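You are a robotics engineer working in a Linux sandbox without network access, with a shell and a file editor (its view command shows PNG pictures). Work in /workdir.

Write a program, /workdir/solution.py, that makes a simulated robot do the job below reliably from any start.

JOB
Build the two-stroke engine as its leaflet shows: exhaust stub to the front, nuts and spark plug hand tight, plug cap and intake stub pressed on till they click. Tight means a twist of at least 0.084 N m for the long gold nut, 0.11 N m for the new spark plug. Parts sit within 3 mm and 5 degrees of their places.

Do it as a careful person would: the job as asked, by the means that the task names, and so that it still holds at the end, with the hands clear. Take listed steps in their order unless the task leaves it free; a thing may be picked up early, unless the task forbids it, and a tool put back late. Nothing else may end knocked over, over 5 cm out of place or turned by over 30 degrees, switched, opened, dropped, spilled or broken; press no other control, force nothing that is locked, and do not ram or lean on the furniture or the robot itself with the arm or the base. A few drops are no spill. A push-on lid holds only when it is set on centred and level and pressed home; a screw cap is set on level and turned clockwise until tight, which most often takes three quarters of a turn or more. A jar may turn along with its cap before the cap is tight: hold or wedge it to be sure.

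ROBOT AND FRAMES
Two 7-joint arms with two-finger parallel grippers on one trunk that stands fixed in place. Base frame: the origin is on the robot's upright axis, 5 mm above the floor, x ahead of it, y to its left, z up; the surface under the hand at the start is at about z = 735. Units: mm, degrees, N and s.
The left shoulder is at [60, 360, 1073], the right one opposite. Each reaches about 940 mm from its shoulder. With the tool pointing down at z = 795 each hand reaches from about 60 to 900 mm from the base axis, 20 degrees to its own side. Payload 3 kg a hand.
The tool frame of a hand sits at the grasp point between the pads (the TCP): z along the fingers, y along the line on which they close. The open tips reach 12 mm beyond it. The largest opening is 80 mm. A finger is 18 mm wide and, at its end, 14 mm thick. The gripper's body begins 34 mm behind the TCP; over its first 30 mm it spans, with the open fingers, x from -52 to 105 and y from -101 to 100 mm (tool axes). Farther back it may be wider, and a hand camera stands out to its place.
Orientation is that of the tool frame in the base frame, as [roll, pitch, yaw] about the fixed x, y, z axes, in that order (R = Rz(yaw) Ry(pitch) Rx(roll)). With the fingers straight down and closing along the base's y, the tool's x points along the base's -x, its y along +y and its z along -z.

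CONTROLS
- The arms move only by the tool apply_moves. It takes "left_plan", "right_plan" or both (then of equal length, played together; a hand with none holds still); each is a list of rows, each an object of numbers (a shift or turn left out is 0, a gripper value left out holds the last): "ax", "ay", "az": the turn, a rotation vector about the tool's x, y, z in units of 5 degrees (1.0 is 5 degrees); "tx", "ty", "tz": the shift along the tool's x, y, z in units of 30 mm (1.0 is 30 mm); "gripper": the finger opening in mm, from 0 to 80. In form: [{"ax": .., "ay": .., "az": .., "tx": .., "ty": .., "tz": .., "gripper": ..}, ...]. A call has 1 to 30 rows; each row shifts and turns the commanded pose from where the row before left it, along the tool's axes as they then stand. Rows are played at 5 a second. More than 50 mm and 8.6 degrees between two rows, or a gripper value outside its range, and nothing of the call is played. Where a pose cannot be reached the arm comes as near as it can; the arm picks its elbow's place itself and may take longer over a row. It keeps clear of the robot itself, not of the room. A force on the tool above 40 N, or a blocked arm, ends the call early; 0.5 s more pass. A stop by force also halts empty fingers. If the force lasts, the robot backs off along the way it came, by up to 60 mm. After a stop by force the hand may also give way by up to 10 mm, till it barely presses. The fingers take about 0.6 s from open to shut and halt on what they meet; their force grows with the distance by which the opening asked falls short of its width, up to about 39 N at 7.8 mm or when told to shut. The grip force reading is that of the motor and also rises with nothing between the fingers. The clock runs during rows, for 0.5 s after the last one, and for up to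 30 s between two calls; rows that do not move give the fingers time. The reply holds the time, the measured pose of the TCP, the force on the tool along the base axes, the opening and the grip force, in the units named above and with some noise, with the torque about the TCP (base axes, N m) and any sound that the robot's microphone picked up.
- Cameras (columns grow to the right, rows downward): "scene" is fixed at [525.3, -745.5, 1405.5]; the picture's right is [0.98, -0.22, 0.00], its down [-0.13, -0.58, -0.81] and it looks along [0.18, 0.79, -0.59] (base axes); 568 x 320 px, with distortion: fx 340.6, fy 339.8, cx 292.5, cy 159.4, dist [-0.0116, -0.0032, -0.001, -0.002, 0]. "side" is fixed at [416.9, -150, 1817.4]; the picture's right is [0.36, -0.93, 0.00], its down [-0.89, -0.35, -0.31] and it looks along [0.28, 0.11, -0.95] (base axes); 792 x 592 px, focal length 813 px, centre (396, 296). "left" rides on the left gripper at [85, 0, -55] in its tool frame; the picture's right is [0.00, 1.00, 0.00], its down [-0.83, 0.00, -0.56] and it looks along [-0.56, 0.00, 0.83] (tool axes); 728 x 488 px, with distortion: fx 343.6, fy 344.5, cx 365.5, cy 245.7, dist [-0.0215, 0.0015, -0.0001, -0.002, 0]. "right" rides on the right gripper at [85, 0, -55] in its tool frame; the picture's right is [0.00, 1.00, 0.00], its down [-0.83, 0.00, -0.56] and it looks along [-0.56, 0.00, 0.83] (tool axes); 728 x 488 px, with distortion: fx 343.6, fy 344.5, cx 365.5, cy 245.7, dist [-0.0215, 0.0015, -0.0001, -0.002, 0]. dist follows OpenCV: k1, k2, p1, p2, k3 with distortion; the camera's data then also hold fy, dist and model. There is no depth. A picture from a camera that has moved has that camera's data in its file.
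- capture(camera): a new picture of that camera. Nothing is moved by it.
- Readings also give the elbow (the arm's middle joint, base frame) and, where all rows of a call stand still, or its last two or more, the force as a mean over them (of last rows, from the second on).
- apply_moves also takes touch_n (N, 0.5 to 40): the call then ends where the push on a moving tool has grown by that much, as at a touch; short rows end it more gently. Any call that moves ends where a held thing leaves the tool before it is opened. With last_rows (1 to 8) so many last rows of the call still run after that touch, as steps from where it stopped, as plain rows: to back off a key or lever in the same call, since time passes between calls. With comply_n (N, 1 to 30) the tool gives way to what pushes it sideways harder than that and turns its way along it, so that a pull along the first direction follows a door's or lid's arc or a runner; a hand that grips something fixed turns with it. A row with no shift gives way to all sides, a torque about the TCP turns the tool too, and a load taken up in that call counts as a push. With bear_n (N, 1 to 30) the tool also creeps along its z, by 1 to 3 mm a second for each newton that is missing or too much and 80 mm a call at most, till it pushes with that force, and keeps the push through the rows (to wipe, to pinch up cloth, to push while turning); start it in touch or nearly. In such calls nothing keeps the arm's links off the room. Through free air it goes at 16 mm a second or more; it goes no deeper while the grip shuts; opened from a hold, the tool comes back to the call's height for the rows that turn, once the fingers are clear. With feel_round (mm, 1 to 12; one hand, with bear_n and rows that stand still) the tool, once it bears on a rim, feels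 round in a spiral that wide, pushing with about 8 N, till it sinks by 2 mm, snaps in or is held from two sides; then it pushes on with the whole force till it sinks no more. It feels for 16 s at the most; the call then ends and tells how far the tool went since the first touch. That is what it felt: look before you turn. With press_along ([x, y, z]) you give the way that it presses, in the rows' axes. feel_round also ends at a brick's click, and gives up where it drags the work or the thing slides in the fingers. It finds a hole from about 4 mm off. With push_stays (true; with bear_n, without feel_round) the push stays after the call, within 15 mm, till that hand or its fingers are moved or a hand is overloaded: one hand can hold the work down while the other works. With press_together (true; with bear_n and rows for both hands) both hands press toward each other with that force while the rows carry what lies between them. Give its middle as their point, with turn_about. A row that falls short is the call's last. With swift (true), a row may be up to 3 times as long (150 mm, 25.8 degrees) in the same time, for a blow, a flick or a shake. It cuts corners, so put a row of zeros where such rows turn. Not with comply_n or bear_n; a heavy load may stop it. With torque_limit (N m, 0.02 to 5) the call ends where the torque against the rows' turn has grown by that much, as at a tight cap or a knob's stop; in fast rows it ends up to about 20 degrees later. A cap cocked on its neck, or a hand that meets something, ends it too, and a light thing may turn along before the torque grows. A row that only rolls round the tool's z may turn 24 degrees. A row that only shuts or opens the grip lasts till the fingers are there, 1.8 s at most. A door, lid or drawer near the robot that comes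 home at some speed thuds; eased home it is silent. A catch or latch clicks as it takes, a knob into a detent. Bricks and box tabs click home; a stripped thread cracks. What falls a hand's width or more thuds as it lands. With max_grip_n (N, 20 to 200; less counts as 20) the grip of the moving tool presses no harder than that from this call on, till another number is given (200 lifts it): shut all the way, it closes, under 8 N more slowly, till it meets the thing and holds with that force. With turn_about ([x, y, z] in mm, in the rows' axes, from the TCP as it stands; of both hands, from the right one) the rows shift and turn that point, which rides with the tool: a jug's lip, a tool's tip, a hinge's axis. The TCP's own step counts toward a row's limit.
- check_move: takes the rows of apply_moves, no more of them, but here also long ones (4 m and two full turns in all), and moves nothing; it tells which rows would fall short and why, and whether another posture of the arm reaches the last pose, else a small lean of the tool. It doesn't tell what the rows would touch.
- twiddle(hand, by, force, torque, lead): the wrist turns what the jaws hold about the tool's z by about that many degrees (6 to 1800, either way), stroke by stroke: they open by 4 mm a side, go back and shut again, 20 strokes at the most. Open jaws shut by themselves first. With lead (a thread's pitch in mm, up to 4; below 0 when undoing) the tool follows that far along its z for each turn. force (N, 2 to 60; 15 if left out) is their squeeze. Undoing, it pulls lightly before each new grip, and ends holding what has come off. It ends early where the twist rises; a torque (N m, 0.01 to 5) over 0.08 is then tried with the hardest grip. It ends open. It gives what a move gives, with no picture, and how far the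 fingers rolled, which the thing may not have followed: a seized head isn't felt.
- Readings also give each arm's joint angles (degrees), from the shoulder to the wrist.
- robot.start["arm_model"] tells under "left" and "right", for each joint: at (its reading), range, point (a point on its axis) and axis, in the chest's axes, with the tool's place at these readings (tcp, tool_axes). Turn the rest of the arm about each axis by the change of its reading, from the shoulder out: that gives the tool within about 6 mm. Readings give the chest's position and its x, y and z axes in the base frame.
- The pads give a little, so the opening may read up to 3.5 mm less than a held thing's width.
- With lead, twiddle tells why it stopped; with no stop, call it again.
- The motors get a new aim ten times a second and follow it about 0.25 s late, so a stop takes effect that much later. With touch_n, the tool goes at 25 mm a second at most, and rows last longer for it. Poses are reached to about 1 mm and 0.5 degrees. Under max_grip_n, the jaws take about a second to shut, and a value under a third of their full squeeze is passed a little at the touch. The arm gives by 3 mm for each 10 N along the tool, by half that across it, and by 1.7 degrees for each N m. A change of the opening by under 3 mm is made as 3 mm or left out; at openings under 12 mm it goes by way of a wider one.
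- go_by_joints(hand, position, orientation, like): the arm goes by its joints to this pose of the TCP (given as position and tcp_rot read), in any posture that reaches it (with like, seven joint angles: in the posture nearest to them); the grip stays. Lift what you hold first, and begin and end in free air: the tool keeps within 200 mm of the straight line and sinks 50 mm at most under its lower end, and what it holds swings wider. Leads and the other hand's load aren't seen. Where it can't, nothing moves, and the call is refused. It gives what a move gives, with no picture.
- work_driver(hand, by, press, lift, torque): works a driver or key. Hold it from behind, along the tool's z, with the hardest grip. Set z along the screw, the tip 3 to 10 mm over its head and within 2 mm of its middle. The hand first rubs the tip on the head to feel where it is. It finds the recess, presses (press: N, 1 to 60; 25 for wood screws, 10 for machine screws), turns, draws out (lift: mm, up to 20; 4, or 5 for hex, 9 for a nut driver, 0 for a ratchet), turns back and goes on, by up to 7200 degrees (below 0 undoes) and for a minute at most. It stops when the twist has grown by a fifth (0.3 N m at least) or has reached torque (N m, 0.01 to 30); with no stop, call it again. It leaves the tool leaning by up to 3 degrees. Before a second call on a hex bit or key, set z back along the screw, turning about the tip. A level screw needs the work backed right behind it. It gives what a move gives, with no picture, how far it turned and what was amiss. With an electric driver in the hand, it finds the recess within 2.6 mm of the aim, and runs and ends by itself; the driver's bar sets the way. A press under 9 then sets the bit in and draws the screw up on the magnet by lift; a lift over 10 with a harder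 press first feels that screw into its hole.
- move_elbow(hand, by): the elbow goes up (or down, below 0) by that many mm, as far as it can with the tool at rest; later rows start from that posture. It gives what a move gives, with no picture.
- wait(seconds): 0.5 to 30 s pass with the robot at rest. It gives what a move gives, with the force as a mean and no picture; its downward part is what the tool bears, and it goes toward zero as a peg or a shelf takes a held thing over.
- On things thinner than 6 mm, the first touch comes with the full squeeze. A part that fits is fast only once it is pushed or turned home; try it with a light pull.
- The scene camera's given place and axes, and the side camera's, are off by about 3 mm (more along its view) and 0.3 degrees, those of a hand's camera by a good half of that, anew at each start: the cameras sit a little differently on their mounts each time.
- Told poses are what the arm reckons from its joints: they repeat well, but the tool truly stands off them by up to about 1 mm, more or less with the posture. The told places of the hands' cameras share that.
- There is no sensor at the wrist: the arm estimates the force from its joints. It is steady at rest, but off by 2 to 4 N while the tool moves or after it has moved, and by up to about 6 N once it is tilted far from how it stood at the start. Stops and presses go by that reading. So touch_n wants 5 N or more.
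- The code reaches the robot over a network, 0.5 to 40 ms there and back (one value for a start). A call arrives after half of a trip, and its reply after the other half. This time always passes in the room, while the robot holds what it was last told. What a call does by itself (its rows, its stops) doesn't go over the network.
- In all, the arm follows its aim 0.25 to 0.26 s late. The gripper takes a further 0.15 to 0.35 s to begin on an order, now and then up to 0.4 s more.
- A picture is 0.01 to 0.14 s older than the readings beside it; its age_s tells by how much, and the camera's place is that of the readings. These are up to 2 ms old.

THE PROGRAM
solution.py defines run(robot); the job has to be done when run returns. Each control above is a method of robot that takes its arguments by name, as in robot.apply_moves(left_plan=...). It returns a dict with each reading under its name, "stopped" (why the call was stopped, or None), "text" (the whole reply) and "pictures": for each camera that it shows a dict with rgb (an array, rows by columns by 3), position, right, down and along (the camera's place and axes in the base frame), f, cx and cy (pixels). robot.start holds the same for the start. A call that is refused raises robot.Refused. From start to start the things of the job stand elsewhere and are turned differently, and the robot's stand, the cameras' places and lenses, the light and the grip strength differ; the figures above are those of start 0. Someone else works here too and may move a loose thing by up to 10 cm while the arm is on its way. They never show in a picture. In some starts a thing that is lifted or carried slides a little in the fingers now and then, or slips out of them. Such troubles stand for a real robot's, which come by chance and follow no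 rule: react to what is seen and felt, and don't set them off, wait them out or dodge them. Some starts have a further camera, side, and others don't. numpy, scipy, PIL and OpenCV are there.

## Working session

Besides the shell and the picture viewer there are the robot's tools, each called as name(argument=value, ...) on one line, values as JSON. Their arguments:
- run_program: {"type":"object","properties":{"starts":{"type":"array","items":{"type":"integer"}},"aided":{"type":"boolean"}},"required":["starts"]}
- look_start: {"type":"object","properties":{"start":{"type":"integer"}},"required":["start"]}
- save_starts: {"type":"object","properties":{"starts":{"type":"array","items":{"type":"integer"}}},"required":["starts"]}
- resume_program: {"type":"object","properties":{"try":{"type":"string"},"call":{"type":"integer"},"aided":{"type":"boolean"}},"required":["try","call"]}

Start 0 reads:
clock: 0.0
left_position: [518.0, 124.6, 1143.1]
left_tcp_rot: [179.9, 0.0, -179.9]
left_force: [0.0, 0.0, 0.0]
left_moment: [0.0, 0.0, 0.0]
left_finger_gap: 80.1
left_finger_force: 0.1
left_joint angles: [21.7, -8.1, 5.2, 117.2, 0.7, 71.0, 26.7]
left_elbow: [91.1, 339.1, 1397.1]
right_position: [455.1, -253.9, 1088.9]
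right_tcp_rot: [179.8, 0.0, 179.9]
right_force: [0.0, 0.0, 0.0]
right_moment: [0.0, 0.0, 0.0]
right_finger_gap: 80.1
right_finger_force: 0.0
right_joint angles: [8.7, -25.2, 5.7, 141.7, 3.0, 63.4, 12.7]
right_elbow: [-0.8, -361.0, 1394.2]
chest position: [-0.0, -0.0, 1073.1]
chest axes: [[1.0, 0.0004, 0.0], [-0.0004, 1.0, 0.0], [0.0, 0.0, 1.0]]
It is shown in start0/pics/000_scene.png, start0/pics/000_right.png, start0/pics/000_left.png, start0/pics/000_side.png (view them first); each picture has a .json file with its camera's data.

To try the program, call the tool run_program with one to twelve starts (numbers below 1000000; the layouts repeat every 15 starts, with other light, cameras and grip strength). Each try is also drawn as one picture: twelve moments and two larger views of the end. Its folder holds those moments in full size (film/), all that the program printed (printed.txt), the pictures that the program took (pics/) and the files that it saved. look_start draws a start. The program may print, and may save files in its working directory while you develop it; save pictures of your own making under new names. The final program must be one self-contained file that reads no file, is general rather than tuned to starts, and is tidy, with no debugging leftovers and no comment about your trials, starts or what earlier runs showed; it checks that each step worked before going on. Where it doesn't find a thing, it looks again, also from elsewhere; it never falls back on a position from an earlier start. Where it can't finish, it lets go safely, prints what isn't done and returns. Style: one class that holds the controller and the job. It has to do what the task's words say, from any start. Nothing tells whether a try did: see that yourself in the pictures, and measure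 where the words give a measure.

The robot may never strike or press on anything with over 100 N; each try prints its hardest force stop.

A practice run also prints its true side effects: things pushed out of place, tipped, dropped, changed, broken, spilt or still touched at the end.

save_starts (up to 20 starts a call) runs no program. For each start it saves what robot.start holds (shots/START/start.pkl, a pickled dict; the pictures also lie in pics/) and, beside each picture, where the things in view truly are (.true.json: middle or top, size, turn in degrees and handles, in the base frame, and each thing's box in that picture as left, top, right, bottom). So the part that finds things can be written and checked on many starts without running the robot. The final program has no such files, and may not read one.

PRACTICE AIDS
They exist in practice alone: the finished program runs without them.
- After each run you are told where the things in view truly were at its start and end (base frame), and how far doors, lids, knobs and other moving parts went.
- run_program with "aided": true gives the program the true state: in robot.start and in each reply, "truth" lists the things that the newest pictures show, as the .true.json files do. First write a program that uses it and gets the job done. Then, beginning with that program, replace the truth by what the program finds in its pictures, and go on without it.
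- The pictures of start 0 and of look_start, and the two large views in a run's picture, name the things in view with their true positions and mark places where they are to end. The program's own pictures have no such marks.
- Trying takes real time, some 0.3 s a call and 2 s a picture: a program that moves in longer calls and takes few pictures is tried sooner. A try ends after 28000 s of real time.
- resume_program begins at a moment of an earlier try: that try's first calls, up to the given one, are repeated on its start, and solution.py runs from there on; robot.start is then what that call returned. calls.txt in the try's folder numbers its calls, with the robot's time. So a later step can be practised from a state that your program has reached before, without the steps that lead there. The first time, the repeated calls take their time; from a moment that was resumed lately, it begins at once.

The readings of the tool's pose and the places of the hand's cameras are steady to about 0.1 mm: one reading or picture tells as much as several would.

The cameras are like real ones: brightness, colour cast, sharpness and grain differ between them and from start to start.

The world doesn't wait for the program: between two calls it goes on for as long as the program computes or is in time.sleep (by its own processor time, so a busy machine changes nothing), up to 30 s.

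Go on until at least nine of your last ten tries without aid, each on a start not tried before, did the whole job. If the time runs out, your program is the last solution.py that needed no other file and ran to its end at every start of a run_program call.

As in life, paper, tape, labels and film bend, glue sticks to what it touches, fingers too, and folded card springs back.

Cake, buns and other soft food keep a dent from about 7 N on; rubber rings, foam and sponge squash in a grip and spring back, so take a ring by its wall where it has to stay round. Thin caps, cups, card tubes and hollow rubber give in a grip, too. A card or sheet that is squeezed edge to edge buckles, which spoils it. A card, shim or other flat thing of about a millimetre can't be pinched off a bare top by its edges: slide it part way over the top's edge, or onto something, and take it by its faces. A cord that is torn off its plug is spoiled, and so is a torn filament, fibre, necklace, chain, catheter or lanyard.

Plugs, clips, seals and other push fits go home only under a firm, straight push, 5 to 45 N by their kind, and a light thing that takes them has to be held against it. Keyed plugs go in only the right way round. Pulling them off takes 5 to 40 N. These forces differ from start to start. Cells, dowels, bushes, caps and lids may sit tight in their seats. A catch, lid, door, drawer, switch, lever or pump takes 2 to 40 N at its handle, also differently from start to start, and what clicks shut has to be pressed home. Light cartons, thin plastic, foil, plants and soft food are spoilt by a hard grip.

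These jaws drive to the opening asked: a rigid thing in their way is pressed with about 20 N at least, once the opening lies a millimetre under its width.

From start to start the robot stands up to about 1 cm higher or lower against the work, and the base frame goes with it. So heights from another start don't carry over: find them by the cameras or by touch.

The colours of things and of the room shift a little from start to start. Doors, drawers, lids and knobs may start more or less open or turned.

```bash
cd /workdir; ls -laR . | head -60; for f in start0/pics/*.json; do echo $f; cat $f; echo; done
```

```text
.:
total 16
drwxr-xr-x  4 agent agent 4096 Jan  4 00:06 .
drwxr-xr-x 22 root  root  4096 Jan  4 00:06 ..
drwxr-xr-x  2 agent agent 4096 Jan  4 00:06 pics
drwxr-xr-x  3 agent agent 4096 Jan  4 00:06 start0

./pics:
total 8
drwxr-xr-x 2 agent agent 4096 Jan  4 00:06 .
drwxr-xr-x 4 agent agent 4096 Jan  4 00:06 ..

./start0:
total 12
drwxr-xr-x 3 agent agent 4096 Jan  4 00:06 .
drwxr-xr-x 4 agent agent 4096 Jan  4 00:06 ..
drwxr-xr-x 2 agent agent 4096 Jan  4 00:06 pics

./start0/pics:
total 1952
drwxr-xr-x 2 agent agent   4096 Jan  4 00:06 .
drwxr-xr-x 3 agent agent   4096 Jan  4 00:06 ..
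-rw-r--r-- 1 agent agent    272 Jan  1  1970 000_left.json
-rw-r--r-- 1 agent agent 494790 Jan  1  1970 000_left.png
-rw-r--r-- 1 agent agent    270 Jan  1  1970 000_right.json
-rw-r--r-- 1 agent agent 515465 Jan  1  1970 000_right.png
-rw-r--r-- 1 agent agent    276 Jan  1  1970 000_scene.json
-rw-r--r-- 1 agent agent 289450 Jan  1  1970 000_scene.png
-rw-r--r-- 1 agent agent    196 Jan  1  1970 000_side.json
-rw-r--r-- 1 agent agent 667944 Jan  1  1970 000_side.png
start0/pics/000_left.json
{"position": [433.6, 124.0, 1197.2], "right": [-0.0021, 1.0, 0.0019], "down": [0.8277, 0.0006, 0.5612], "along": [0.5612, 0.0028, -0.8277], "f": 343.6, "cx": 365.5, "cy": 245.7, "fy": 344.5, "dist": [-0.0215, 0.0015, -0.0001, -0.002, 0], "model": "radial", "age_s": 0.017}
start0/pics/000_right.json
{"position": [371.4, -255.2, 1144.3], "right": [0.001, 1.0, 0.0048], "down": [0.8279, -0.0036, 0.561], "along": [0.561, 0.0033, -0.8279], "f": 343.6, "cx": 365.5, "cy": 245.7, "fy": 344.5, "dist": [-0.0215, 0.0015, -0.0001, -0.002, 0], "model": "radial", "age_s": 0.031}
start0/pics/000_scene.json
{"position": [525.3, -745.5, 1405.5], "right": [0.9759, -0.2183, 0.0], "down": [-0.1288, -0.5758, -0.8074], "along": [0.1762, 0.7879, -0.5901], "f": 340.6, "cx": 292.5, "cy": 159.4, "fy": 339.8, "dist": [-0.0116, -0.0032, -0.001, -0.002, 0], "model": "radial", "age_s": 0.042}
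start0/pics/000_side.json
{"position": [416.9, -150.0, 1817.4], "right": [0.363, -0.9318, 0.0], "down": [-0.8873, -0.3457, -0.3052], "along": [0.2843, 0.1108, -0.9523], "f": 813.3, "cx": 396.0, "cy": 296.0, "age_s": 0.044}
```

View /workdir/start0/pics/000_scene.png

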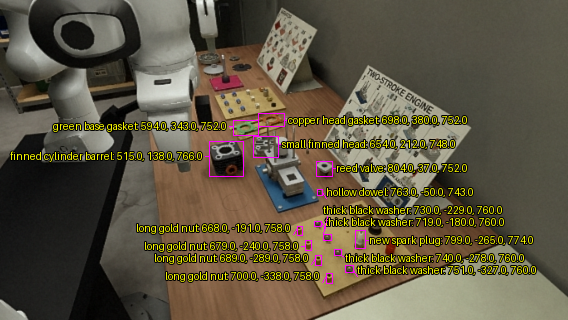

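View /workdir/start0/pics/000_right.png

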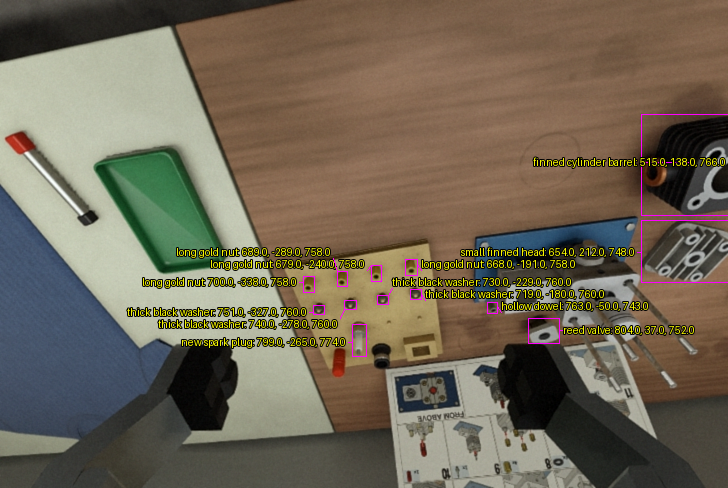

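View /workdir/start0/pics/000_left.png

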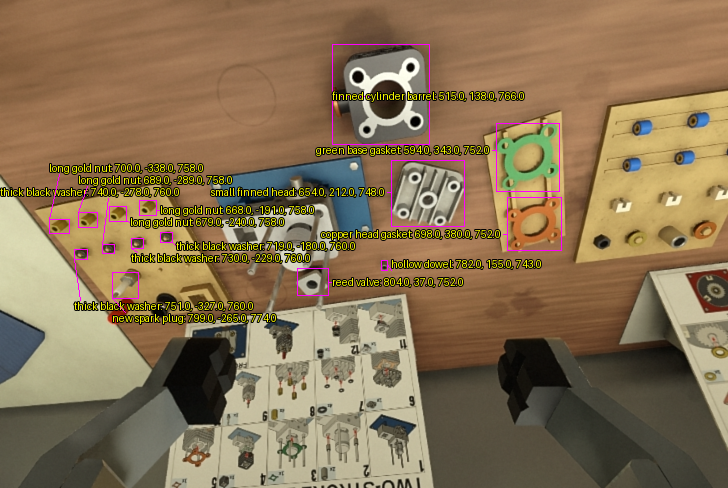

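View /workdir/start0/pics/000_side.png

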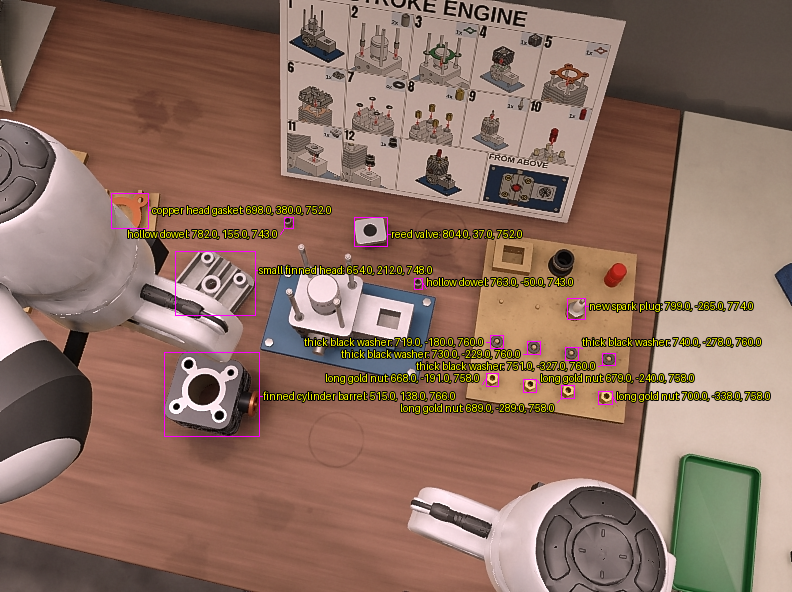

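save_starts(starts=[0,1,2,3,4,5,6,7,8,9,10,11,12,13,14])

```text
shots/0: start.pkl, pics/000_scene.true.json, pics/000_right.true.json, pics/000_left.true.json, pics/000_side.true.json
shots/1: start.pkl, pics/000_scene.true.json, pics/000_right.true.json, pics/000_left.true.json, pics/000_side.true.json
shots/2: start.pkl, pics/000_scene.true.json, pics/000_right.true.json, pics/000_left.true.json, pics/000_side.true.json
shots/3: start.pkl, pics/000_scene.true.json, pics/000_right.true.json, pics/000_left.true.json, pics/000_side.true.json
shots/4: start.pkl, pics/000_scene.true.json, pics/000_right.true.json, pics/000_left.true.json, pics/000_side.true.json
shots/5: start.pkl, pics/000_scene.true.json, pics/000_right.true.json, pics/000_left.true.json, pics/000_side.true.json
shots/6: start.pkl, pics/000_scene.true.json, pics/000_right.true.json, pics/000_left.true.json, pics/000_side.true.json
shots/7: start.pkl, pics/000_scene.true.json, pics/000_right.true.json, pics/000_left.true.json, pics/000_side.true.json
shots/8: start.pkl, pics/000_scene.true.json, pics/000_right.true.json, pics/000_left.true.json, pics/000_side.true.json
shots/9: start.pkl, pics/000_scene.true.json, pics/000_right.true.json, pics/000_left.true.json, pics/000_side.true.json
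shots/10: start.pkl, pics/000_scene.true.json, pics/000_right.true.json, pics/000_left.true.json, pics/000_side.true.json
shots/11: start.pkl, pics/000_scene.true.json, pics/000_right.true.json, pics/000_left.true.json, pics/000_side.true.json
shots/12: start.pkl, pics/000_scene.true.json, pics/000_right.true.json, pics/000_left.true.json, pics/000_side.true.json
shots/13: start.pkl, pics/000_scene.true.json, pics/000_right.true.json, pics/000_left.true.json, pics/000_side.true.json
shots/14: start.pkl, pics/000_scene.true.json, pics/000_right.true.json, pics/000_left.true.json, pics/000_side.true.json
```

```bash
cd /workdir; nproc; free -g; python3 -V; python3 -c "import cv2,scipy,numpy;print(cv2.__version__,scipy.__version__,numpy.__version__)"; pip list 2>/dev/null | head -50
```

```text
2
               total        used        free      shared  buff/cache   available
Mem:               3           0           3           0           0           3
Swap:              0           0           0
Python 3.13.15
4.12.0 1.16.1 2.3.5
```

```bash
cd /workdir; mkdir -p dev view; cat > dev/summ.py <<'E'
import pickle,json,glob,numpy as np,cv2
for i in range(15):
    s=pickle.load(open(f'shots/{i}/start.pkl','rb'))
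    print('---',i,s['left_position'],s['left_tcp_rot'],s['right_position'],s['right_tcp_rot'],list(s['pictures']), s['pictures']['left']['f'], s['pictures']['left']['rgb'].shape)
    seen={}
    for f in glob.glob(f'shots/{i}/pics/*.true.json'):
        for t in json.load(open(f))['things']:
            seen[(t['name'],tuple(t['centre']))]=t
    for k in sorted(seen):
        t=seen[k]; print('  ',t['name'],t['centre'],t['size'],t['yaw'],{a:b for a,b in t.items() if a not in('name','centre','size','yaw','box','foot_top_z')})
E
python3 dev/summ.py | grep -v -e washer -e 'gold nut' | head -190
```

```text
--- 0 [518.0, 124.6, 1143.1] [179.9, 0.0, -179.9] [455.1, -253.9, 1088.9] [179.8, 0.0, 179.9] ['scene', 'right', 'left', 'side'] 343.6 (488, 728, 3)
   copper head gasket [698.0, 380.0, 752.0] [78.0, 78.0, 2.0] -70.0 {'tilt': 0}
   finned cylinder barrel [515.0, 138.0, 766.0] [90.0, 105.0, 62.0] 10.0 {'tilt': 0}
   green base gasket [594.0, 343.0, 752.0] [78.0, 78.0, 2.0] -70.0 {'tilt': 0}
   hollow dowel [763.0, -50.0, 743.0] [11.0, 11.0, 15.0] 81.0 {'tilt': 0}
   hollow dowel [782.0, 155.0, 743.0] [11.0, 11.0, 15.0] 56.0 {'tilt': 0}
   new spark plug [799.0, -265.0, 774.0] [21.0, 24.0, 66.0] -78.0 {'tilt': 0}
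   reed valve [804.0, 37.0, 752.0] [42.0, 36.0, 33.0] -60.0 {'tilt': 0}
   small finned head [654.0, 212.0, 748.0] [90.0, 86.0, 26.0] -102.0 {'tilt': 0}
--- 1 [406.8, 54.7, 1109.3] [180.0, 0.0, 180.0] [460.7, -282.4, 1152.7] [180.0, 0.0, 180.0] ['scene', 'right', 'left', 'side'] 343.6 (488, 728, 3)
   copper head gasket [614.0, 319.0, 747.0] [78.0, 78.0, 2.0] -76.0 {'tilt': 0}
   finned cylinder barrel [802.0, -56.0, 761.0] [90.0, 105.0, 62.0] -16.0 {'tilt': 0}
   green base gasket [508.0, 292.0, 747.0] [78.0, 78.0, 2.0] -76.0 {'tilt': 0}
   hollow dowel [836.0, -405.0, 738.0] [11.0, 11.0, 15.0] -125.0 {'tilt': 0}
   hollow dowel [944.0, -315.0, 738.0] [11.0, 11.0, 15.0] 164.0 {'tilt': 0}
   new spark plug [797.0, -282.0, 770.0] [21.0, 24.0, 66.0] -76.0 {'tilt': 0}
   reed valve [480.0, -157.0, 747.0] [42.0, 36.0, 33.0] -177.0 {'tilt': 0}
   small finned head [747.0, 176.0, 743.0] [90.0, 86.0, 26.0] -92.0 {'tilt': 0}
--- 2 [612.3, 191.0, 1070.2] [-180.0, 0.0, 180.0] [540.4, -283.8, 1086.1] [179.9, -0.1, 179.9] ['scene', 'right', 'left', 'side'] 343.6 (488, 728, 3)
   copper head gasket [658.0, 421.0, 758.0] [78.0, 78.0, 2.0] -78.0 {'tilt': 0}
   finned cylinder barrel [543.0, 139.0, 773.0] [90.0, 105.0, 62.0] 119.0 {'tilt': 0}
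   green base gasket [550.0, 398.0, 758.0] [78.0, 78.0, 2.0] -78.0 {'tilt': 0}
   hollow dowel [752.0, -340.0, 749.0] [11.0, 11.0, 15.0] -17.0 {'tilt': 0}
   hollow dowel [776.0, 82.0, 749.0] [11.0, 11.0, 15.0] -141.0 {'tilt': 0}
   new spark plug [793.0, -183.0, 781.0] [21.0, 24.0, 66.0] -74.0 {'tilt': 0}
   reed valve [509.0, -18.0, 758.0] [42.0, 36.0, 33.0] -26.0 {'tilt': 0}
   small finned head [680.0, 280.0, 755.0] [90.0, 86.0, 26.0] -52.0 {'tilt': 0}
--- 3 [655.6, 97.4, 1137.4] [180.0, 0.0, 179.9] [479.1, -358.3, 1170.2] [180.0, 0.0, 180.0] ['scene', 'right', 'left', 'side'] 343.6 (488, 728, 3)
   copper head gasket [922.0, 260.0, 764.0] [78.0, 78.0, 2.0] -98.0 {'tilt': 0}
   finned cylinder barrel [524.0, 114.0, 778.0] [90.0, 105.0, 62.0] 118.0 {'tilt': 0}
   green base gasket [813.0, 275.0, 764.0] [78.0, 78.0, 2.0] -98.0 {'tilt': 0}
   hollow dowel [537.0, -33.0, 755.0] [11.0, 11.0, 15.0] 10.0 {'tilt': 0}
   hollow dowel [751.0, -31.0, 755.0] [11.0, 11.0, 15.0] 75.0 {'tilt': 0}
   new spark plug [583.0, -303.0, 787.0] [21.0, 24.0, 66.0] -97.0 {'tilt': 0}
   reed valve [829.0, -116.0, 764.0] [42.0, 36.0, 33.0] -110.0 {'tilt': 0}
   small finned head [764.0, 159.0, 760.0] [90.0, 86.0, 26.0] -80.0 {'tilt': 0}
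--- 4 [574.7, 182.8, 1143.3] [180.0, 0.0, 180.0] [579.0, -352.0, 1119.3] [180.0, 0.0, -180.0] ['scene', 'right', 'left', 'side'] 343.6 (488, 728, 3)
   copper head gasket [847.0, 357.0, 751.0] [78.0, 78.0, 2.0] -92.0 {'tilt': 0}
   finned cylinder barrel [441.0, 60.0, 766.0] [90.0, 105.0, 62.0] -67.0 {'tilt': 0}
   green base gasket [737.0, 361.0, 751.0] [78.0, 78.0, 2.0] -92.0 {'tilt': 0}
   hollow dowel [598.0, -367.0, 742.0] [11.0, 11.0, 15.0] -87.0 {'tilt': 0}
   hollow dowel [778.0, -396.0, 742.0] [11.0, 11.0, 15.0] 44.0 {'tilt': 0}
   new spark plug [675.0, -262.0, 774.0] [21.0, 24.0, 66.0] -106.0 {'tilt': 0}
   reed valve [781.0, -26.0, 751.0] [42.0, 36.0, 33.0] 92.0 {'tilt': 0}
   small finned head [751.0, 224.0, 748.0] [90.0, 86.0, 26.0] 167.0 {'tilt': 0}
--- 5 [471.3, 306.5, 1100.7] [180.0, 0.0, -180.0] [586.6, -211.4, 1083.2] [180.0, 0.0, 180.0] ['scene', 'right', 'left', 'side'] 343.6 (488, 728, 3)
   copper head gasket [740.0, 526.0, 764.0] [78.0, 78.0, 2.0] -91.0 {'tilt': 0}
   finned cylinder barrel [730.0, 396.0, 778.0] [90.0, 105.0, 62.0] 89.0 {'tilt': 0}
   green base gasket [630.0, 527.0, 764.0] [78.0, 78.0, 2.0] -91.0 {'tilt': 0}
   hollow dowel [796.0, 194.0, 755.0] [11.0, 11.0, 15.0] -142.0 {'tilt': 0}
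   hollow dowel [819.0, 152.0, 755.0] [11.0, 11.0, 15.0] -17.0 {'tilt': 0}
   new spark plug [703.0, -133.0, 786.0] [21.0, 24.0, 66.0] -87.0 {'tilt': 0}
   reed valve [526.0, 97.0, 764.0] [42.0, 36.0, 33.0] 128.0 {'tilt': 0}
   small finned head [499.0, 226.0, 760.0] [90.0, 86.0, 26.0] 70.0 {'tilt': 0}
--- 6 [524.5, 242.5, 1105.7] [180.0, 0.0, -180.0] [479.0, -242.0, 1150.5] [-180.0, 0.0, -180.0] ['scene', 'right', 'left', 'side'] 343.6 (488, 728, 3)
   copper head gasket [707.0, 464.0, 761.0] [78.0, 78.0, 2.0] -81.0 {'tilt': 0}
   finned cylinder barrel [753.0, 184.0, 776.0] [90.0, 105.0, 62.0] 115.0 {'tilt': 0}
   green base gasket [598.0, 447.0, 761.0] [78.0, 78.0, 2.0] -81.0 {'tilt': 0}
   hollow dowel [524.0, 100.0, 752.0] [11.0, 11.0, 15.0] 124.0 {'tilt': 0}
   hollow dowel [636.0, -287.0, 752.0] [11.0, 11.0, 15.0] 61.0 {'tilt': 0}
   new spark plug [658.0, -138.0, 784.0] [21.0, 24.0, 66.0] -85.0 {'tilt': 0}
   reed valve [821.0, -122.0, 761.0] [42.0, 36.0, 33.0] -126.0 {'tilt': 0}
   small finned head [614.0, 320.0, 758.0] [90.0, 86.0, 26.0] -66.0 {'tilt': 0}
--- 7 [447.4, 287.0, 1066.2] [-180.0, 0.0, 180.0] [513.8, -167.1, 1126.6] [180.0, 0.0, 180.0] ['scene', 'right', 'left', 'side'] 343.6 (488, 728, 3)
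   copper head gasket [673.0, 552.0, 750.0] [78.0, 78.0, 2.0] -76.0 {'tilt': 0}
   finned cylinder barrel [359.0, 296.0, 764.0] [90.0, 105.0, 62.0] 155.0 {'tilt': 0}
   green base gasket [566.0, 525.0, 750.0] [78.0, 78.0, 2.0] -76.0 {'tilt': 0}
   hollow dowel [784.0, 168.0, 741.0] [11.0, 11.0, 15.0] -154.0 {'tilt': 0}
   hollow dowel [812.0, 97.0, 741.0] [11.0, 11.0, 15.0] 101.0 {'tilt': 0}
   new spark plug [682.0, -86.0, 773.0] [21.0, 24.0, 66.0] -93.0 {'tilt': 0}
   reed valve [750.0, 274.0, 750.0] [42.0, 36.0, 33.0] 17.0 {'tilt': 0}
   small finned head [687.0, 384.0, 746.0] [90.0, 86.0, 26.0] 69.0 {'tilt': 0}
--- 8 [541.2, 425.6, 1120.0] [-180.0, 0.0, -180.0] [626.6, -102.7, 1119.4] [-180.0, 0.0, 180.0] ['scene', 'right', 'left', 'side'] 343.6 (488, 728, 3)
   copper head gasket [623.0, 609.0, 764.0] [78.0, 78.0, 2.0] -69.0 {'tilt': 0}
   finned cylinder barrel [482.0, 413.0, 779.0] [90.0, 105.0, 62.0] -5.0 {'tilt': 0}
   green base gasket [520.0, 569.0, 764.0] [78.0, 78.0, 2.0] -69.0 {'tilt': 0}
   hollow dowel [504.0, 241.0, 755.0] [11.0, 11.0, 15.0] 112.0 {'tilt': 0}
   hollow dowel [829.0, 212.0, 755.0] [11.0, 11.0, 15.0] -89.0 {'tilt': 0}
   new spark plug [766.0, 0.0, 787.0] [21.0, 24.0, 66.0] -73.0 {'tilt': 0}
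   reed valve [538.0, -4.0, 764.0] [42.0, 36.0, 33.0] -79.0 {'tilt': 0}
   small finned head [635.0, 455.0, 761.0] [90.0, 86.0, 26.0] -86.0 {'tilt': 0}
--- 9 [647.3, 130.6, 1127.9] [180.0, 0.0, 180.0] [605.9, -339.5, 1133.8] [-180.0, 0.0, 180.0] ['scene', 'right', 'left', 'side'] 343.6 (488, 728, 3)
   copper head gasket [702.0, 318.0, 766.0] [78.0, 78.0, 2.0] -71.0 {'tilt': 0}
   finned cylinder barrel [784.0, 69.0, 780.0] [90.0, 105.0, 62.0] -136.0 {'tilt': 0}
   green base gasket [598.0, 283.0, 766.0] [78.0, 78.0, 2.0] -71.0 {'tilt': 0}
   hollow dowel [534.0, -112.0, 757.0] [11.0, 11.0, 15.0] 146.0 {'tilt': 0}
   hollow dowel [541.0, -141.0, 757.0] [11.0, 11.0, 15.0] 152.0 {'tilt': 0}
   new spark plug [747.0, -280.0, 789.0] [21.0, 24.0, 66.0] -81.0 {'tilt': 0}
   reed valve [556.0, -57.0, 766.0] [42.0, 36.0, 33.0] 71.0 {'tilt': 0}
   small finned head [521.0, 125.0, 762.0] [90.0, 86.0, 26.0] 34.0 {'tilt': 0}
--- 10 [500.5, 177.9, 1103.3] [-180.0, 0.0, -180.0] [544.4, -301.8, 1127.5] [180.0, 0.0, 180.0] ['scene', 'right', 'left', 'side'] 343.6 (488, 728, 3)
   copper head gasket [689.0, 363.0, 763.0] [78.0, 78.0, 2.0] -82.0 {'tilt': 0}
   finned cylinder barrel [553.0, 180.0, 777.0] [90.0, 105.0, 62.0] -44.0 {'tilt': 0}
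   green base gasket [580.0, 348.0, 763.0] [78.0, 78.0, 2.0] -82.0 {'tilt': 0}
   hollow dowel [788.0, 66.0, 754.0] [11.0, 11.0, 15.0] 26.0 {'tilt': 0}
   hollow dowel [851.0, 38.0, 754.0] [11.0, 11.0, 15.0] -85.0 {'tilt': 0}
   new spark plug [842.0, -271.0, 785.0] [21.0, 24.0, 66.0] -83.0 {'tilt': 0}
   reed valve [868.0, -22.0, 763.0] [42.0, 36.0, 33.0] -165.0 {'tilt': 0}
   small finned head [715.0, 216.0, 759.0] [90.0, 86.0, 26.0] 122.0 {'tilt': 0}
--- 11 [653.0, 30.7, 1104.1] [-180.0, 0.0, 180.0] [353.3, -404.4, 1177.4] [180.0, 0.0, -180.0] ['scene', 'right', 'left', 'side'] 343.6 (488, 728, 3)
   copper head gasket [845.0, 117.0, 762.0] [78.0, 78.0, 2.0] -102.0 {'tilt': 0}
   finned cylinder barrel [509.0, -202.0, 777.0] [90.0, 105.0, 62.0] -42.0 {'tilt': 0}
   green base gasket [737.0, 140.0, 762.0] [78.0, 78.0, 2.0] -102.0 {'tilt': 0}
   hollow dowel [712.0, -135.0, 761.0] [11.0, 11.0, 15.0] 88.0 {'tilt': 0}
   hollow dowel [827.0, -193.0, 753.0] [11.0, 11.0, 15.0] -73.0 {'tilt': 0}
   new spark plug [600.0, -478.0, 785.0] [21.0, 24.0, 66.0] -100.0 {'tilt': 0}
   reed valve [772.0, -463.0, 762.0] [42.0, 36.0, 33.0] -90.0 {'tilt': 0}
   small finned head [796.0, -7.0, 759.0] [90.0, 86.0, 26.0] 93.0 {'tilt': 0}
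--- 12 [635.2, 206.3, 1158.7] [-180.0, 0.0, -180.0] [492.3, -222.1, 1077.0] [180.0, 0.0, 180.0] ['scene', 'right', 'left', 'side'] 343.6 (488, 728, 3)
   copper head gasket [759.0, 430.0, 762.0] [78.0, 78.0, 2.0] -95.0 {'tilt': 0}
   finned cylinder barrel [415.0, 98.0, 776.0] [90.0, 105.0, 62.0] 3.0 {'tilt': 0}
   green base gasket [650.0, 439.0, 762.0] [78.0, 78.0, 2.0] -95.0 {'tilt': 0}
   hollow dowel [752.0, -24.0, 753.0] [11.0, 11.0, 15.0] 149.0 {'tilt': 0}
   hollow dowel [766.0, 14.0, 753.0] [11.0, 11.0, 15.0] 30.0 {'tilt': 0}
   new spark plug [583.0, -173.0, 784.0] [21.0, 24.0, 66.0] -87.0 {'tilt': 0}
   reed valve [727.0, 157.0, 762.0] [42.0, 36.0, 33.0] -169.0 {'tilt': 0}
   small finned head [680.0, 297.0, 758.0] [90.0, 86.0, 26.0] -49.0 {'tilt': 0}
--- 13 [332.8, 45.5, 1134.8] [-179.9, 0.0, -179.9] [459.1, -288.1, 1107.3] [180.0, 0.0, -180.0] ['scene', 'right', 'left', 'side'] 343.6 (488, 728, 3)
   copper head gasket [916.0, 306.0, 765.0] [78.0, 78.0, 2.0] -107.0 {'tilt': 0}
   finned cylinder barrel [513.0, 217.0, 779.0] [90.0, 105.0, 62.0] -71.0 {'tilt': 0}
   green base gasket [811.0, 339.0, 765.0] [78.0, 78.0, 2.0] -107.0 {'tilt': 0}
   hollow dowel [490.0, -173.0, 756.0] [11.0, 11.0, 15.0] 31.0 {'tilt': 0}
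   hollow dowel [750.0, -409.0, 756.0] [11.0, 11.0, 15.0] 25.0 {'tilt': 0}
   new spark plug [677.0, -283.0, 788.0] [21.0, 24.0, 66.0] -100.0 {'tilt': 0}
   reed valve [840.0, -346.0, 765.0] [42.0, 36.0, 33.0] 108.0 {'tilt': 0}
   small finned head [701.0, 199.0, 761.0] [90.0, 86.0, 26.0] 124.0 {'tilt': 0}
--- 14 [475.8, 241.7, 1121.9] [-180.0, 0.0, 180.0] [598.1, -215.5, 1153.5] [-180.0, 0.0, -180.0] ['scene', 'right', 'left', 'side'] 343.6 (488, 728, 3)
   copper head gasket [688.0, 524.0, 759.0] [78.0, 78.0, 2.0] -81.0 {'tilt': 0}
   finned cylinder barrel [397.0, 303.0, 773.0] [90.0, 105.0, 62.0] 134.0 {'tilt': 0}
   green base gasket [579.0, 506.0, 759.0] [78.0, 78.0, 2.0] -81.0 {'tilt': 0}
   hollow dowel [533.0, -100.0, 750.0] [11.0, 11.0, 15.0] -158.0 {'tilt': 0}
   hollow dowel [568.0, 37.0, 747.0] [11.0, 11.0, 15.0] 113.0 {'tilt': 90}
   new spark plug [717.0, -130.0, 781.0] [21.0, 24.0, 66.0] -90.0 {'tilt': 0}
   reed valve [501.0, 121.0, 759.0] [42.0, 36.0, 33.0] 81.0 {'tilt': 0}
   small finned head [669.0, 387.0, 755.0] [90.0, 86.0, 26.0] -167.0 {'tilt': 0}
```

```bash
cd /workdir; python3 -c "
import cv2,numpy as np
for n,(a,b) in enumerate([(0,6),(6,12),(12,15)]):
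    ims=[cv2.imread(f'shots/{i}/pics/000_side.png') for i in range(a,b)]
    ims=[cv2.resize(m,(660,494)) for m in ims]
    while len(ims)%3: ims.append(ims[0]*0)
    cv2.imwrite(f'view/side{n}.png',np.vstack([np.hstack(ims[k:k+3]) for k in range(0,len(ims),3)]))
"
```

```text
(no output)
```

View /workdir/view/side0.png

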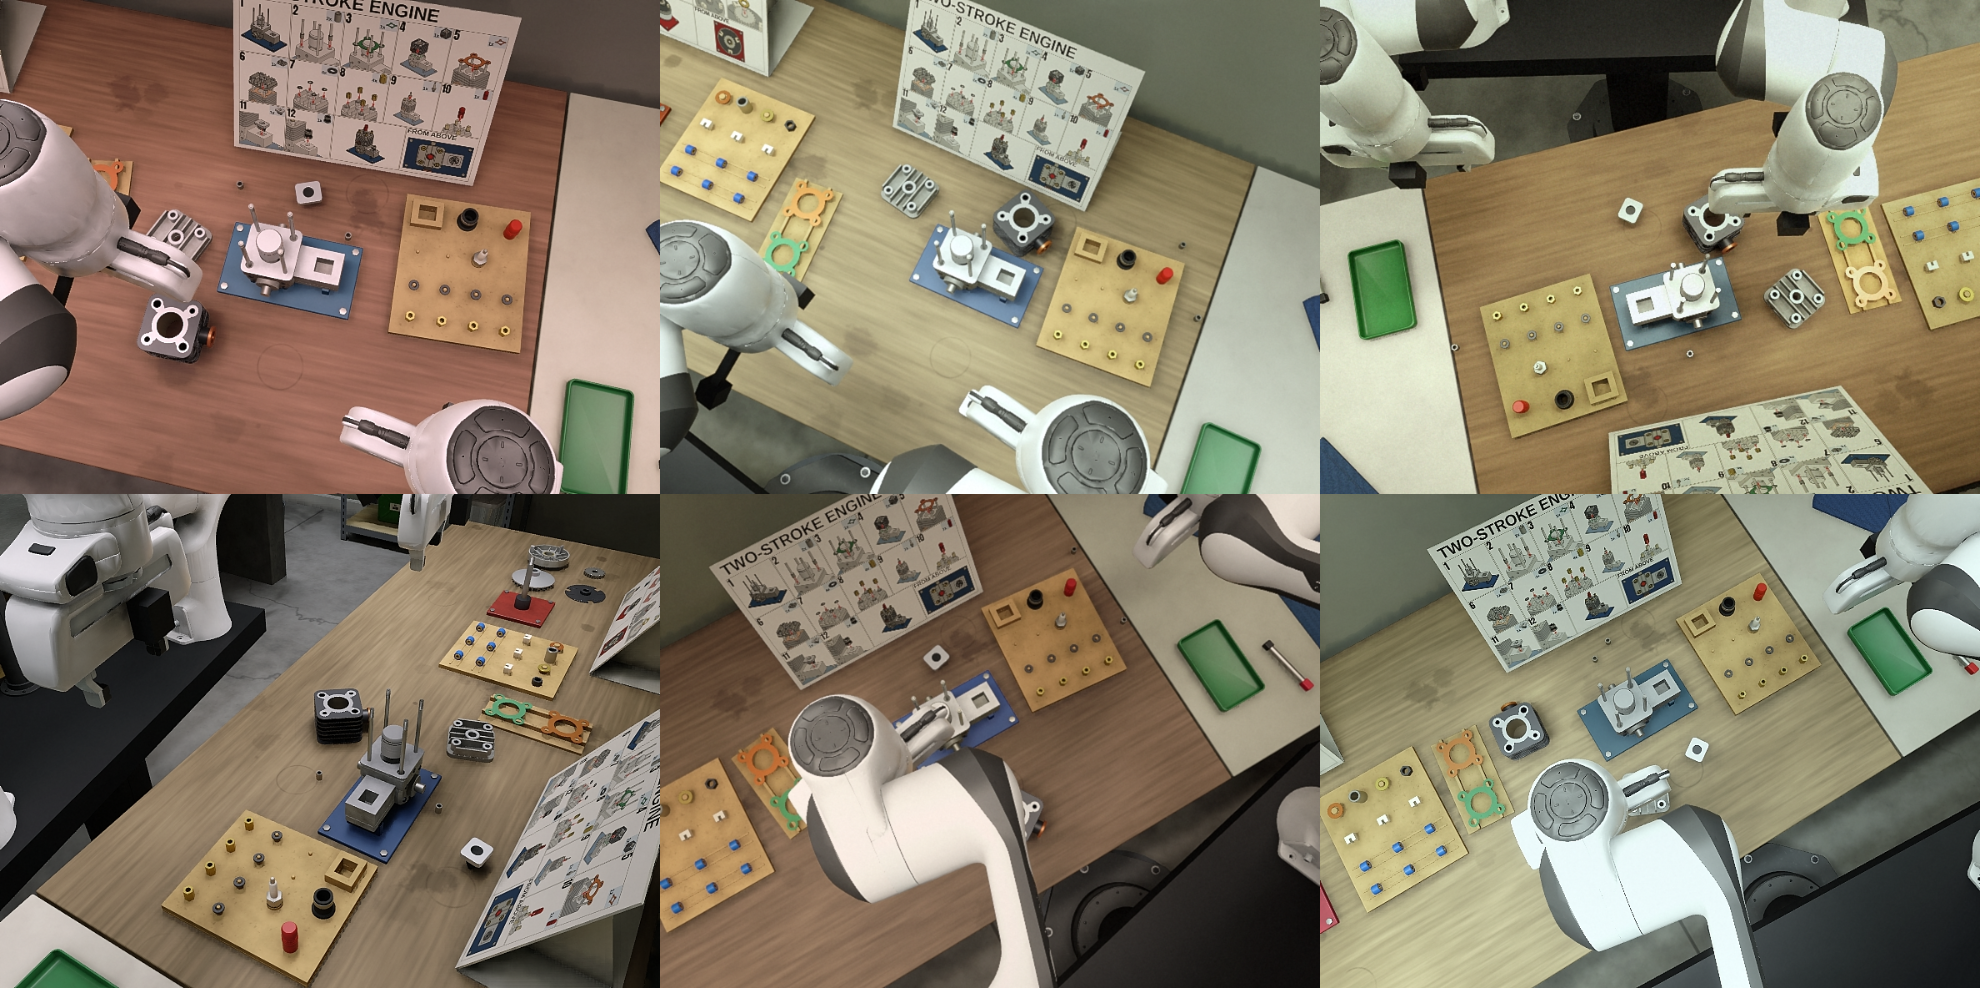

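View /workdir/view/side1.png

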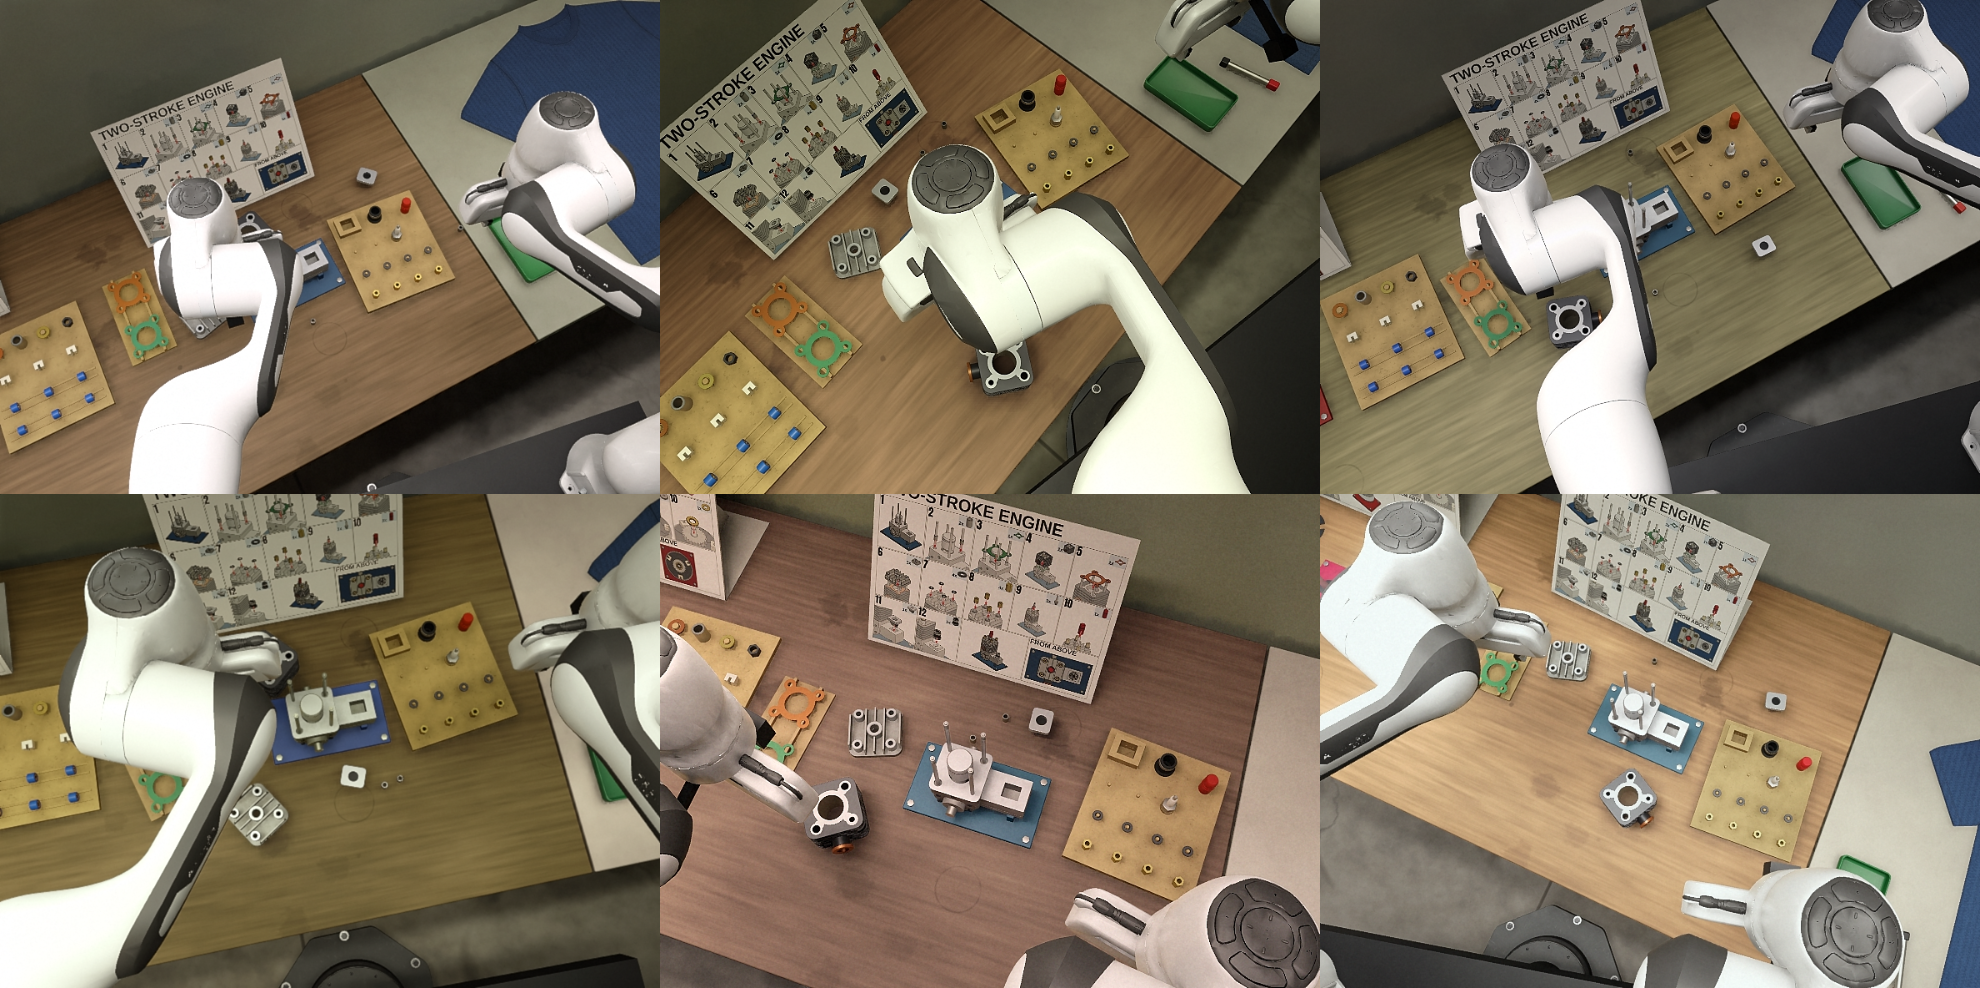

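View /workdir/view/side2.png

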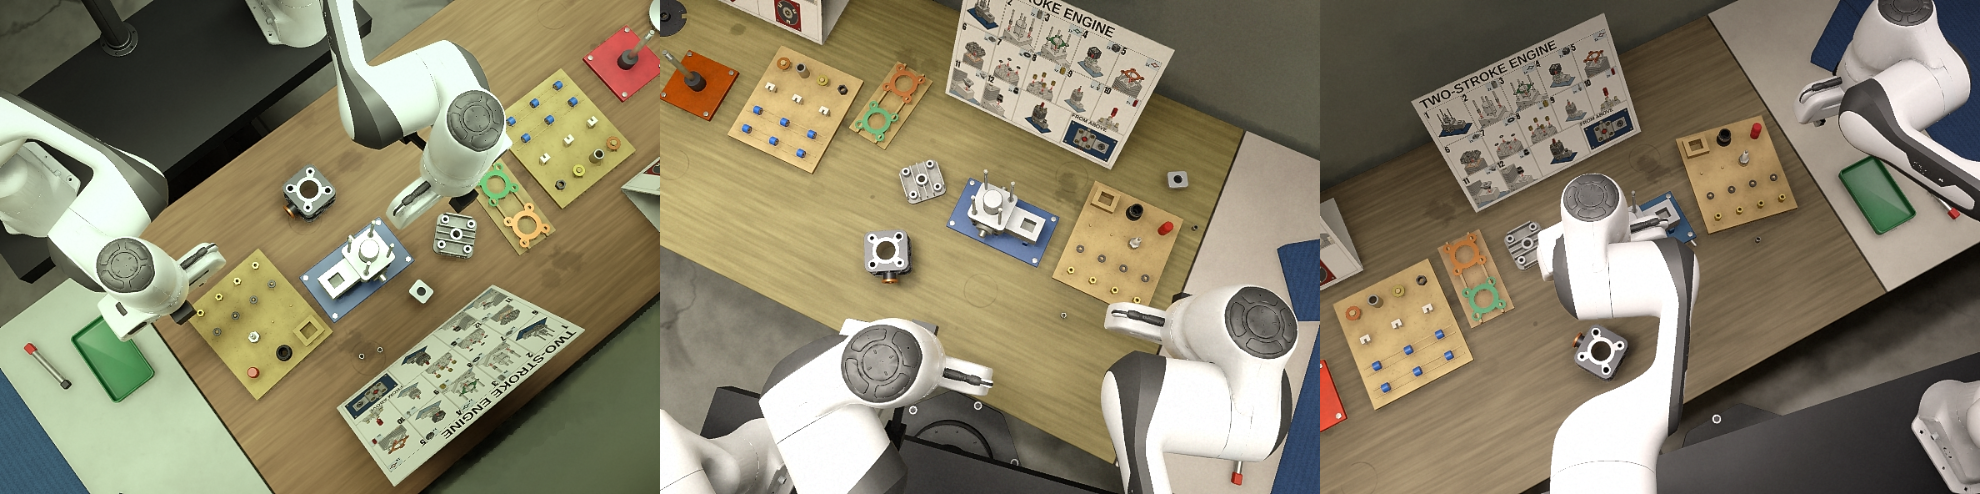

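```bash
cd /workdir; cat > dev/cam.py <<'E'
import numpy as np, json, cv2, pickle
class Cam:
    def __init__(s,p,rgb=None):
        s.p=np.array(p['position'],float); s.R=np.array([p['right'],p['down'],p['along']],float)
        u,_,v=np.linalg.svd(s.R); s.R=u@v
        s.K=np.array([[p['f'],0,p['cx']],[0,p.get('fy',p['f']),p['cy']],[0,0,1.]])
        s.d=np.array(p.get('dist',[0]*5),float); s.rgb=p.get('rgb',rgb)
    def ray(s,uv):
        uv=np.array(uv,float).reshape(-1,1,2)
        n=cv2.undistortPoints(uv,s.K,s.d).reshape(-1,2)
        r=np.c_[n,np.ones(len(n))]@s.R
        return r/np.linalg.norm(r,axis=1)[:,None]
    def at(s,uv,z):
        r=s.ray(uv); return s.p+r*((z-s.p[2])/r[:,2])[:,None]
    def proj(s,P):
        q=(np.array(P,float).reshape(-1,3)-s.p)@s.R.T
        return cv2.projectPoints(q,np.zeros(3),np.zeros(3),s.K,s.d)[0].reshape(-1,2)
def load(path):
    return Cam(json.load(open(path.replace('.png','.json'))),cv2.imread(path)[:,:,::-1].copy())
def tri(obs):
    A=np.zeros((3,3));b=np.zeros(3)
    for c,uv in obs:
        r=c.ray(uv)[0];M=np.eye(3)-np.outer(r,r);A+=M;b+=M@c.p
    return np.linalg.solve(A,b)
E
python3 -c "
import sys;sys.path.insert(0,'dev')
from cam import *
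np.set_printoptions(precision=1,suppress=True)
s=load('shots/0/pics/000_side.png');c=load('shots/0/pics/000_scene.png')
print(s.at([(282,175),(568,221)],735))
print(tri([(s,(627,21)),(c,(470,112))]))
print(s.at([(280,268),(436,292),(420,381),(261,350)],743))
print(s.at([(486,238),(637,254),(624,422),(467,397)],741))
print(s.at([(323,292)],850),s.at([(390,320)],790))
"
```

```text
[[ 853.1  199.5  735. ]
 [ 935.7 -213.7  735. ]]
[1045.2 -185.1 1048.9]
[[717.1 141.6 743. ]
 [763.3 -74.7 743. ]
 [637.8 -98.5 743. ]
 [599.4 117.9 743. ]]
[[ 865.5 -112.6  741. ]
 [ 920.  -319.5  741. ]
 [ 684.7 -369.7  741. ]
 [ 640.7 -164.7  741. ]]
[[677.5  49.6 850. ]] [[689.9 -35.1 790. ]]
```

```bash
cd /workdir; cat > dev/xbase.py <<'E'
import numpy as np, cv2, pickle, time
from scipy.spatial.transform import Rotation as Rot
np.set_printoptions(precision=2, suppress=True, linewidth=200)

def down(yaw=0., pitch=0.):
    """pitch>0 turns the camera toward straight down"""
    return Rot.from_euler('z', yaw, degrees=True).as_matrix() @ np.diag([-1., 1, -1]) @ Rot.from_euler('y', pitch, degrees=True).as_matrix()
CAM = np.array([85., 0, -55]); ALONG = np.array([-0.56, 0, 0.828])

class X:
    def __init__(s, robot):
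        s.r = robot; s.last = robot.start; s.n = 0
    def pose(s, h):
        return np.array(s.last[h + '_position'], float), Rot.from_euler('xyz', s.last[h + '_tcp_rot'], degrees=True).as_matrix()
    def rows(s, p0, R0, p1, R1, step=45., ang=8., grip=None):
        rv = Rot.from_matrix(R0.T @ R1).as_rotvec(degrees=True)
        n = int(max(1, np.ceil(np.linalg.norm(p1 - p0) / step), np.ceil(np.linalg.norm(rv) / ang)))
        out = []
        for i in range(n):
            Ri = R0 @ Rot.from_rotvec(rv * i / n, degrees=True).as_matrix()
            t = Ri.T @ (p1 - p0) / n / 30; a = rv / n / 5
            row = dict(tx=t[0], ty=t[1], tz=t[2], ax=a[0], ay=a[1], az=a[2])
            row = {k: float(v) for k, v in row.items()}
            if grip is not None: row['gripper'] = float(grip)
            out.append(row)
        return out
    def play(s, h, rows, **kw):
        for i in range(0, len(rows), 30):
            s.last = s.r.apply_moves(**{h + '_plan': rows[i:i + 30]}, **kw)
            if s.last['stopped']: break
        return s.last
    def go(s, h, p, R=None, step=45., ang=8., grip=None, say=True, **kw):
        p0, R0 = s.pose(h); p = np.array(p, float); R = R0 if R is None else R
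        s.play(h, s.rows(p0, R0, p, R, step, ang, grip), **kw)
        if say: s.say(h, 'go', p, R)
        return s.last
    def say(s, h, tag, p=None, R=None):
        p1, R1 = s.pose(h); l = s.last
        e = '' if p is None else f'err {p1-p} {Rot.from_matrix(R1@R.T).as_rotvec(degrees=True)}'
        print(tag, h, f"t={l['clock']}", p1, e, 'F', l[h+'_force'], 'M', l[h+'_moment'], 'gap', l[h+'_finger_gap'], l[h+'_finger_force'], l['stopped'], [x for x in l['text'].split('\n') if not x.startswith(('left_', 'right_', 'clock', 'chest'))])
    def look(s, h, target, dist, yaw=0., pitch=0.):
        R = down(yaw, pitch)
        p = np.array(target, float) - R @ (CAM + ALONG * dist)
        s.go(h, p, R)
        return s.cap(h)
    def cap(s, c):
        r = s.r.capture(camera=c); s.n += 1
        return r
E
cat dev/xbase.py > solution.py; cat >> solution.py <<'E'

def run(robot):
    x = X(robot)
    print(robot.start.get('truth'))
    print([a for a in dir(robot) if not a.startswith('_')])
    t=time.time()
    r=x.go('right',[420,-450,1080],down())
    print(time.time()-t, r['text'], list(r), list(r['pictures']))
    A=np.array([853,199.5,735]);B=np.array([935.7,-213.7,735]);C=np.array([1045,-185,1049])
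    for u,v in [(0.15,0.75),(0.15,0.45),(0.17,0.2),(0.5,0.75),(0.5,0.45),(0.5,0.2)]:
        t=time.time()
        r=x.look('left',A+(B-A)*u+(C-B)*v,175,11,-25 if v>0.3 else -5)
        print(time.time()-t)
    print(r['text'], list(r))
    x.go('left',[600,200,1080],down())
    x.go('left',[450,400,1080],down())
    for u,v in [(0.82,0.75),(0.82,0.45),(0.82,0.2)]:
        r=x.look('right',A+(B-A)*u+(C-B)*v,175,11,-25 if v>0.3 else -5)
    x.go('right',[700,-250,1000],down())
    x.look('right',[780,-240,750],260,11,34)
    x.look('right',[700,-260,750],170,11,0)
    x.look('right',[840,-240,770],190,11,0)
    x.go('right',[700,-250,1050],down())
    x.look('right',[680,20,830],280,90,0)
    x.look('right',[690,-35,800],200,90,15)
    x.go('right',[600,-350,1080],down())
    x.look('left',[680,20,830],300,11,34)
    x.look('left',[680,50,830],250,11,0)
    x.look('left',[680,50,830],220,11,-30)
    x.go('left',[500,150,1000],down())
    x.look('left',[515,138,790],170,11,34)
    x.look('left',[515,138,770],190,11,0)
    x.look('left',[654,212,760],170,11,0)
    x.look('left',[654,212,760],170,11,34)
    x.look('left',[645,360,752],190,11,34)
    x.look('left',[645,360,752],190,11,0)
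E
```

```text
(no output)
```

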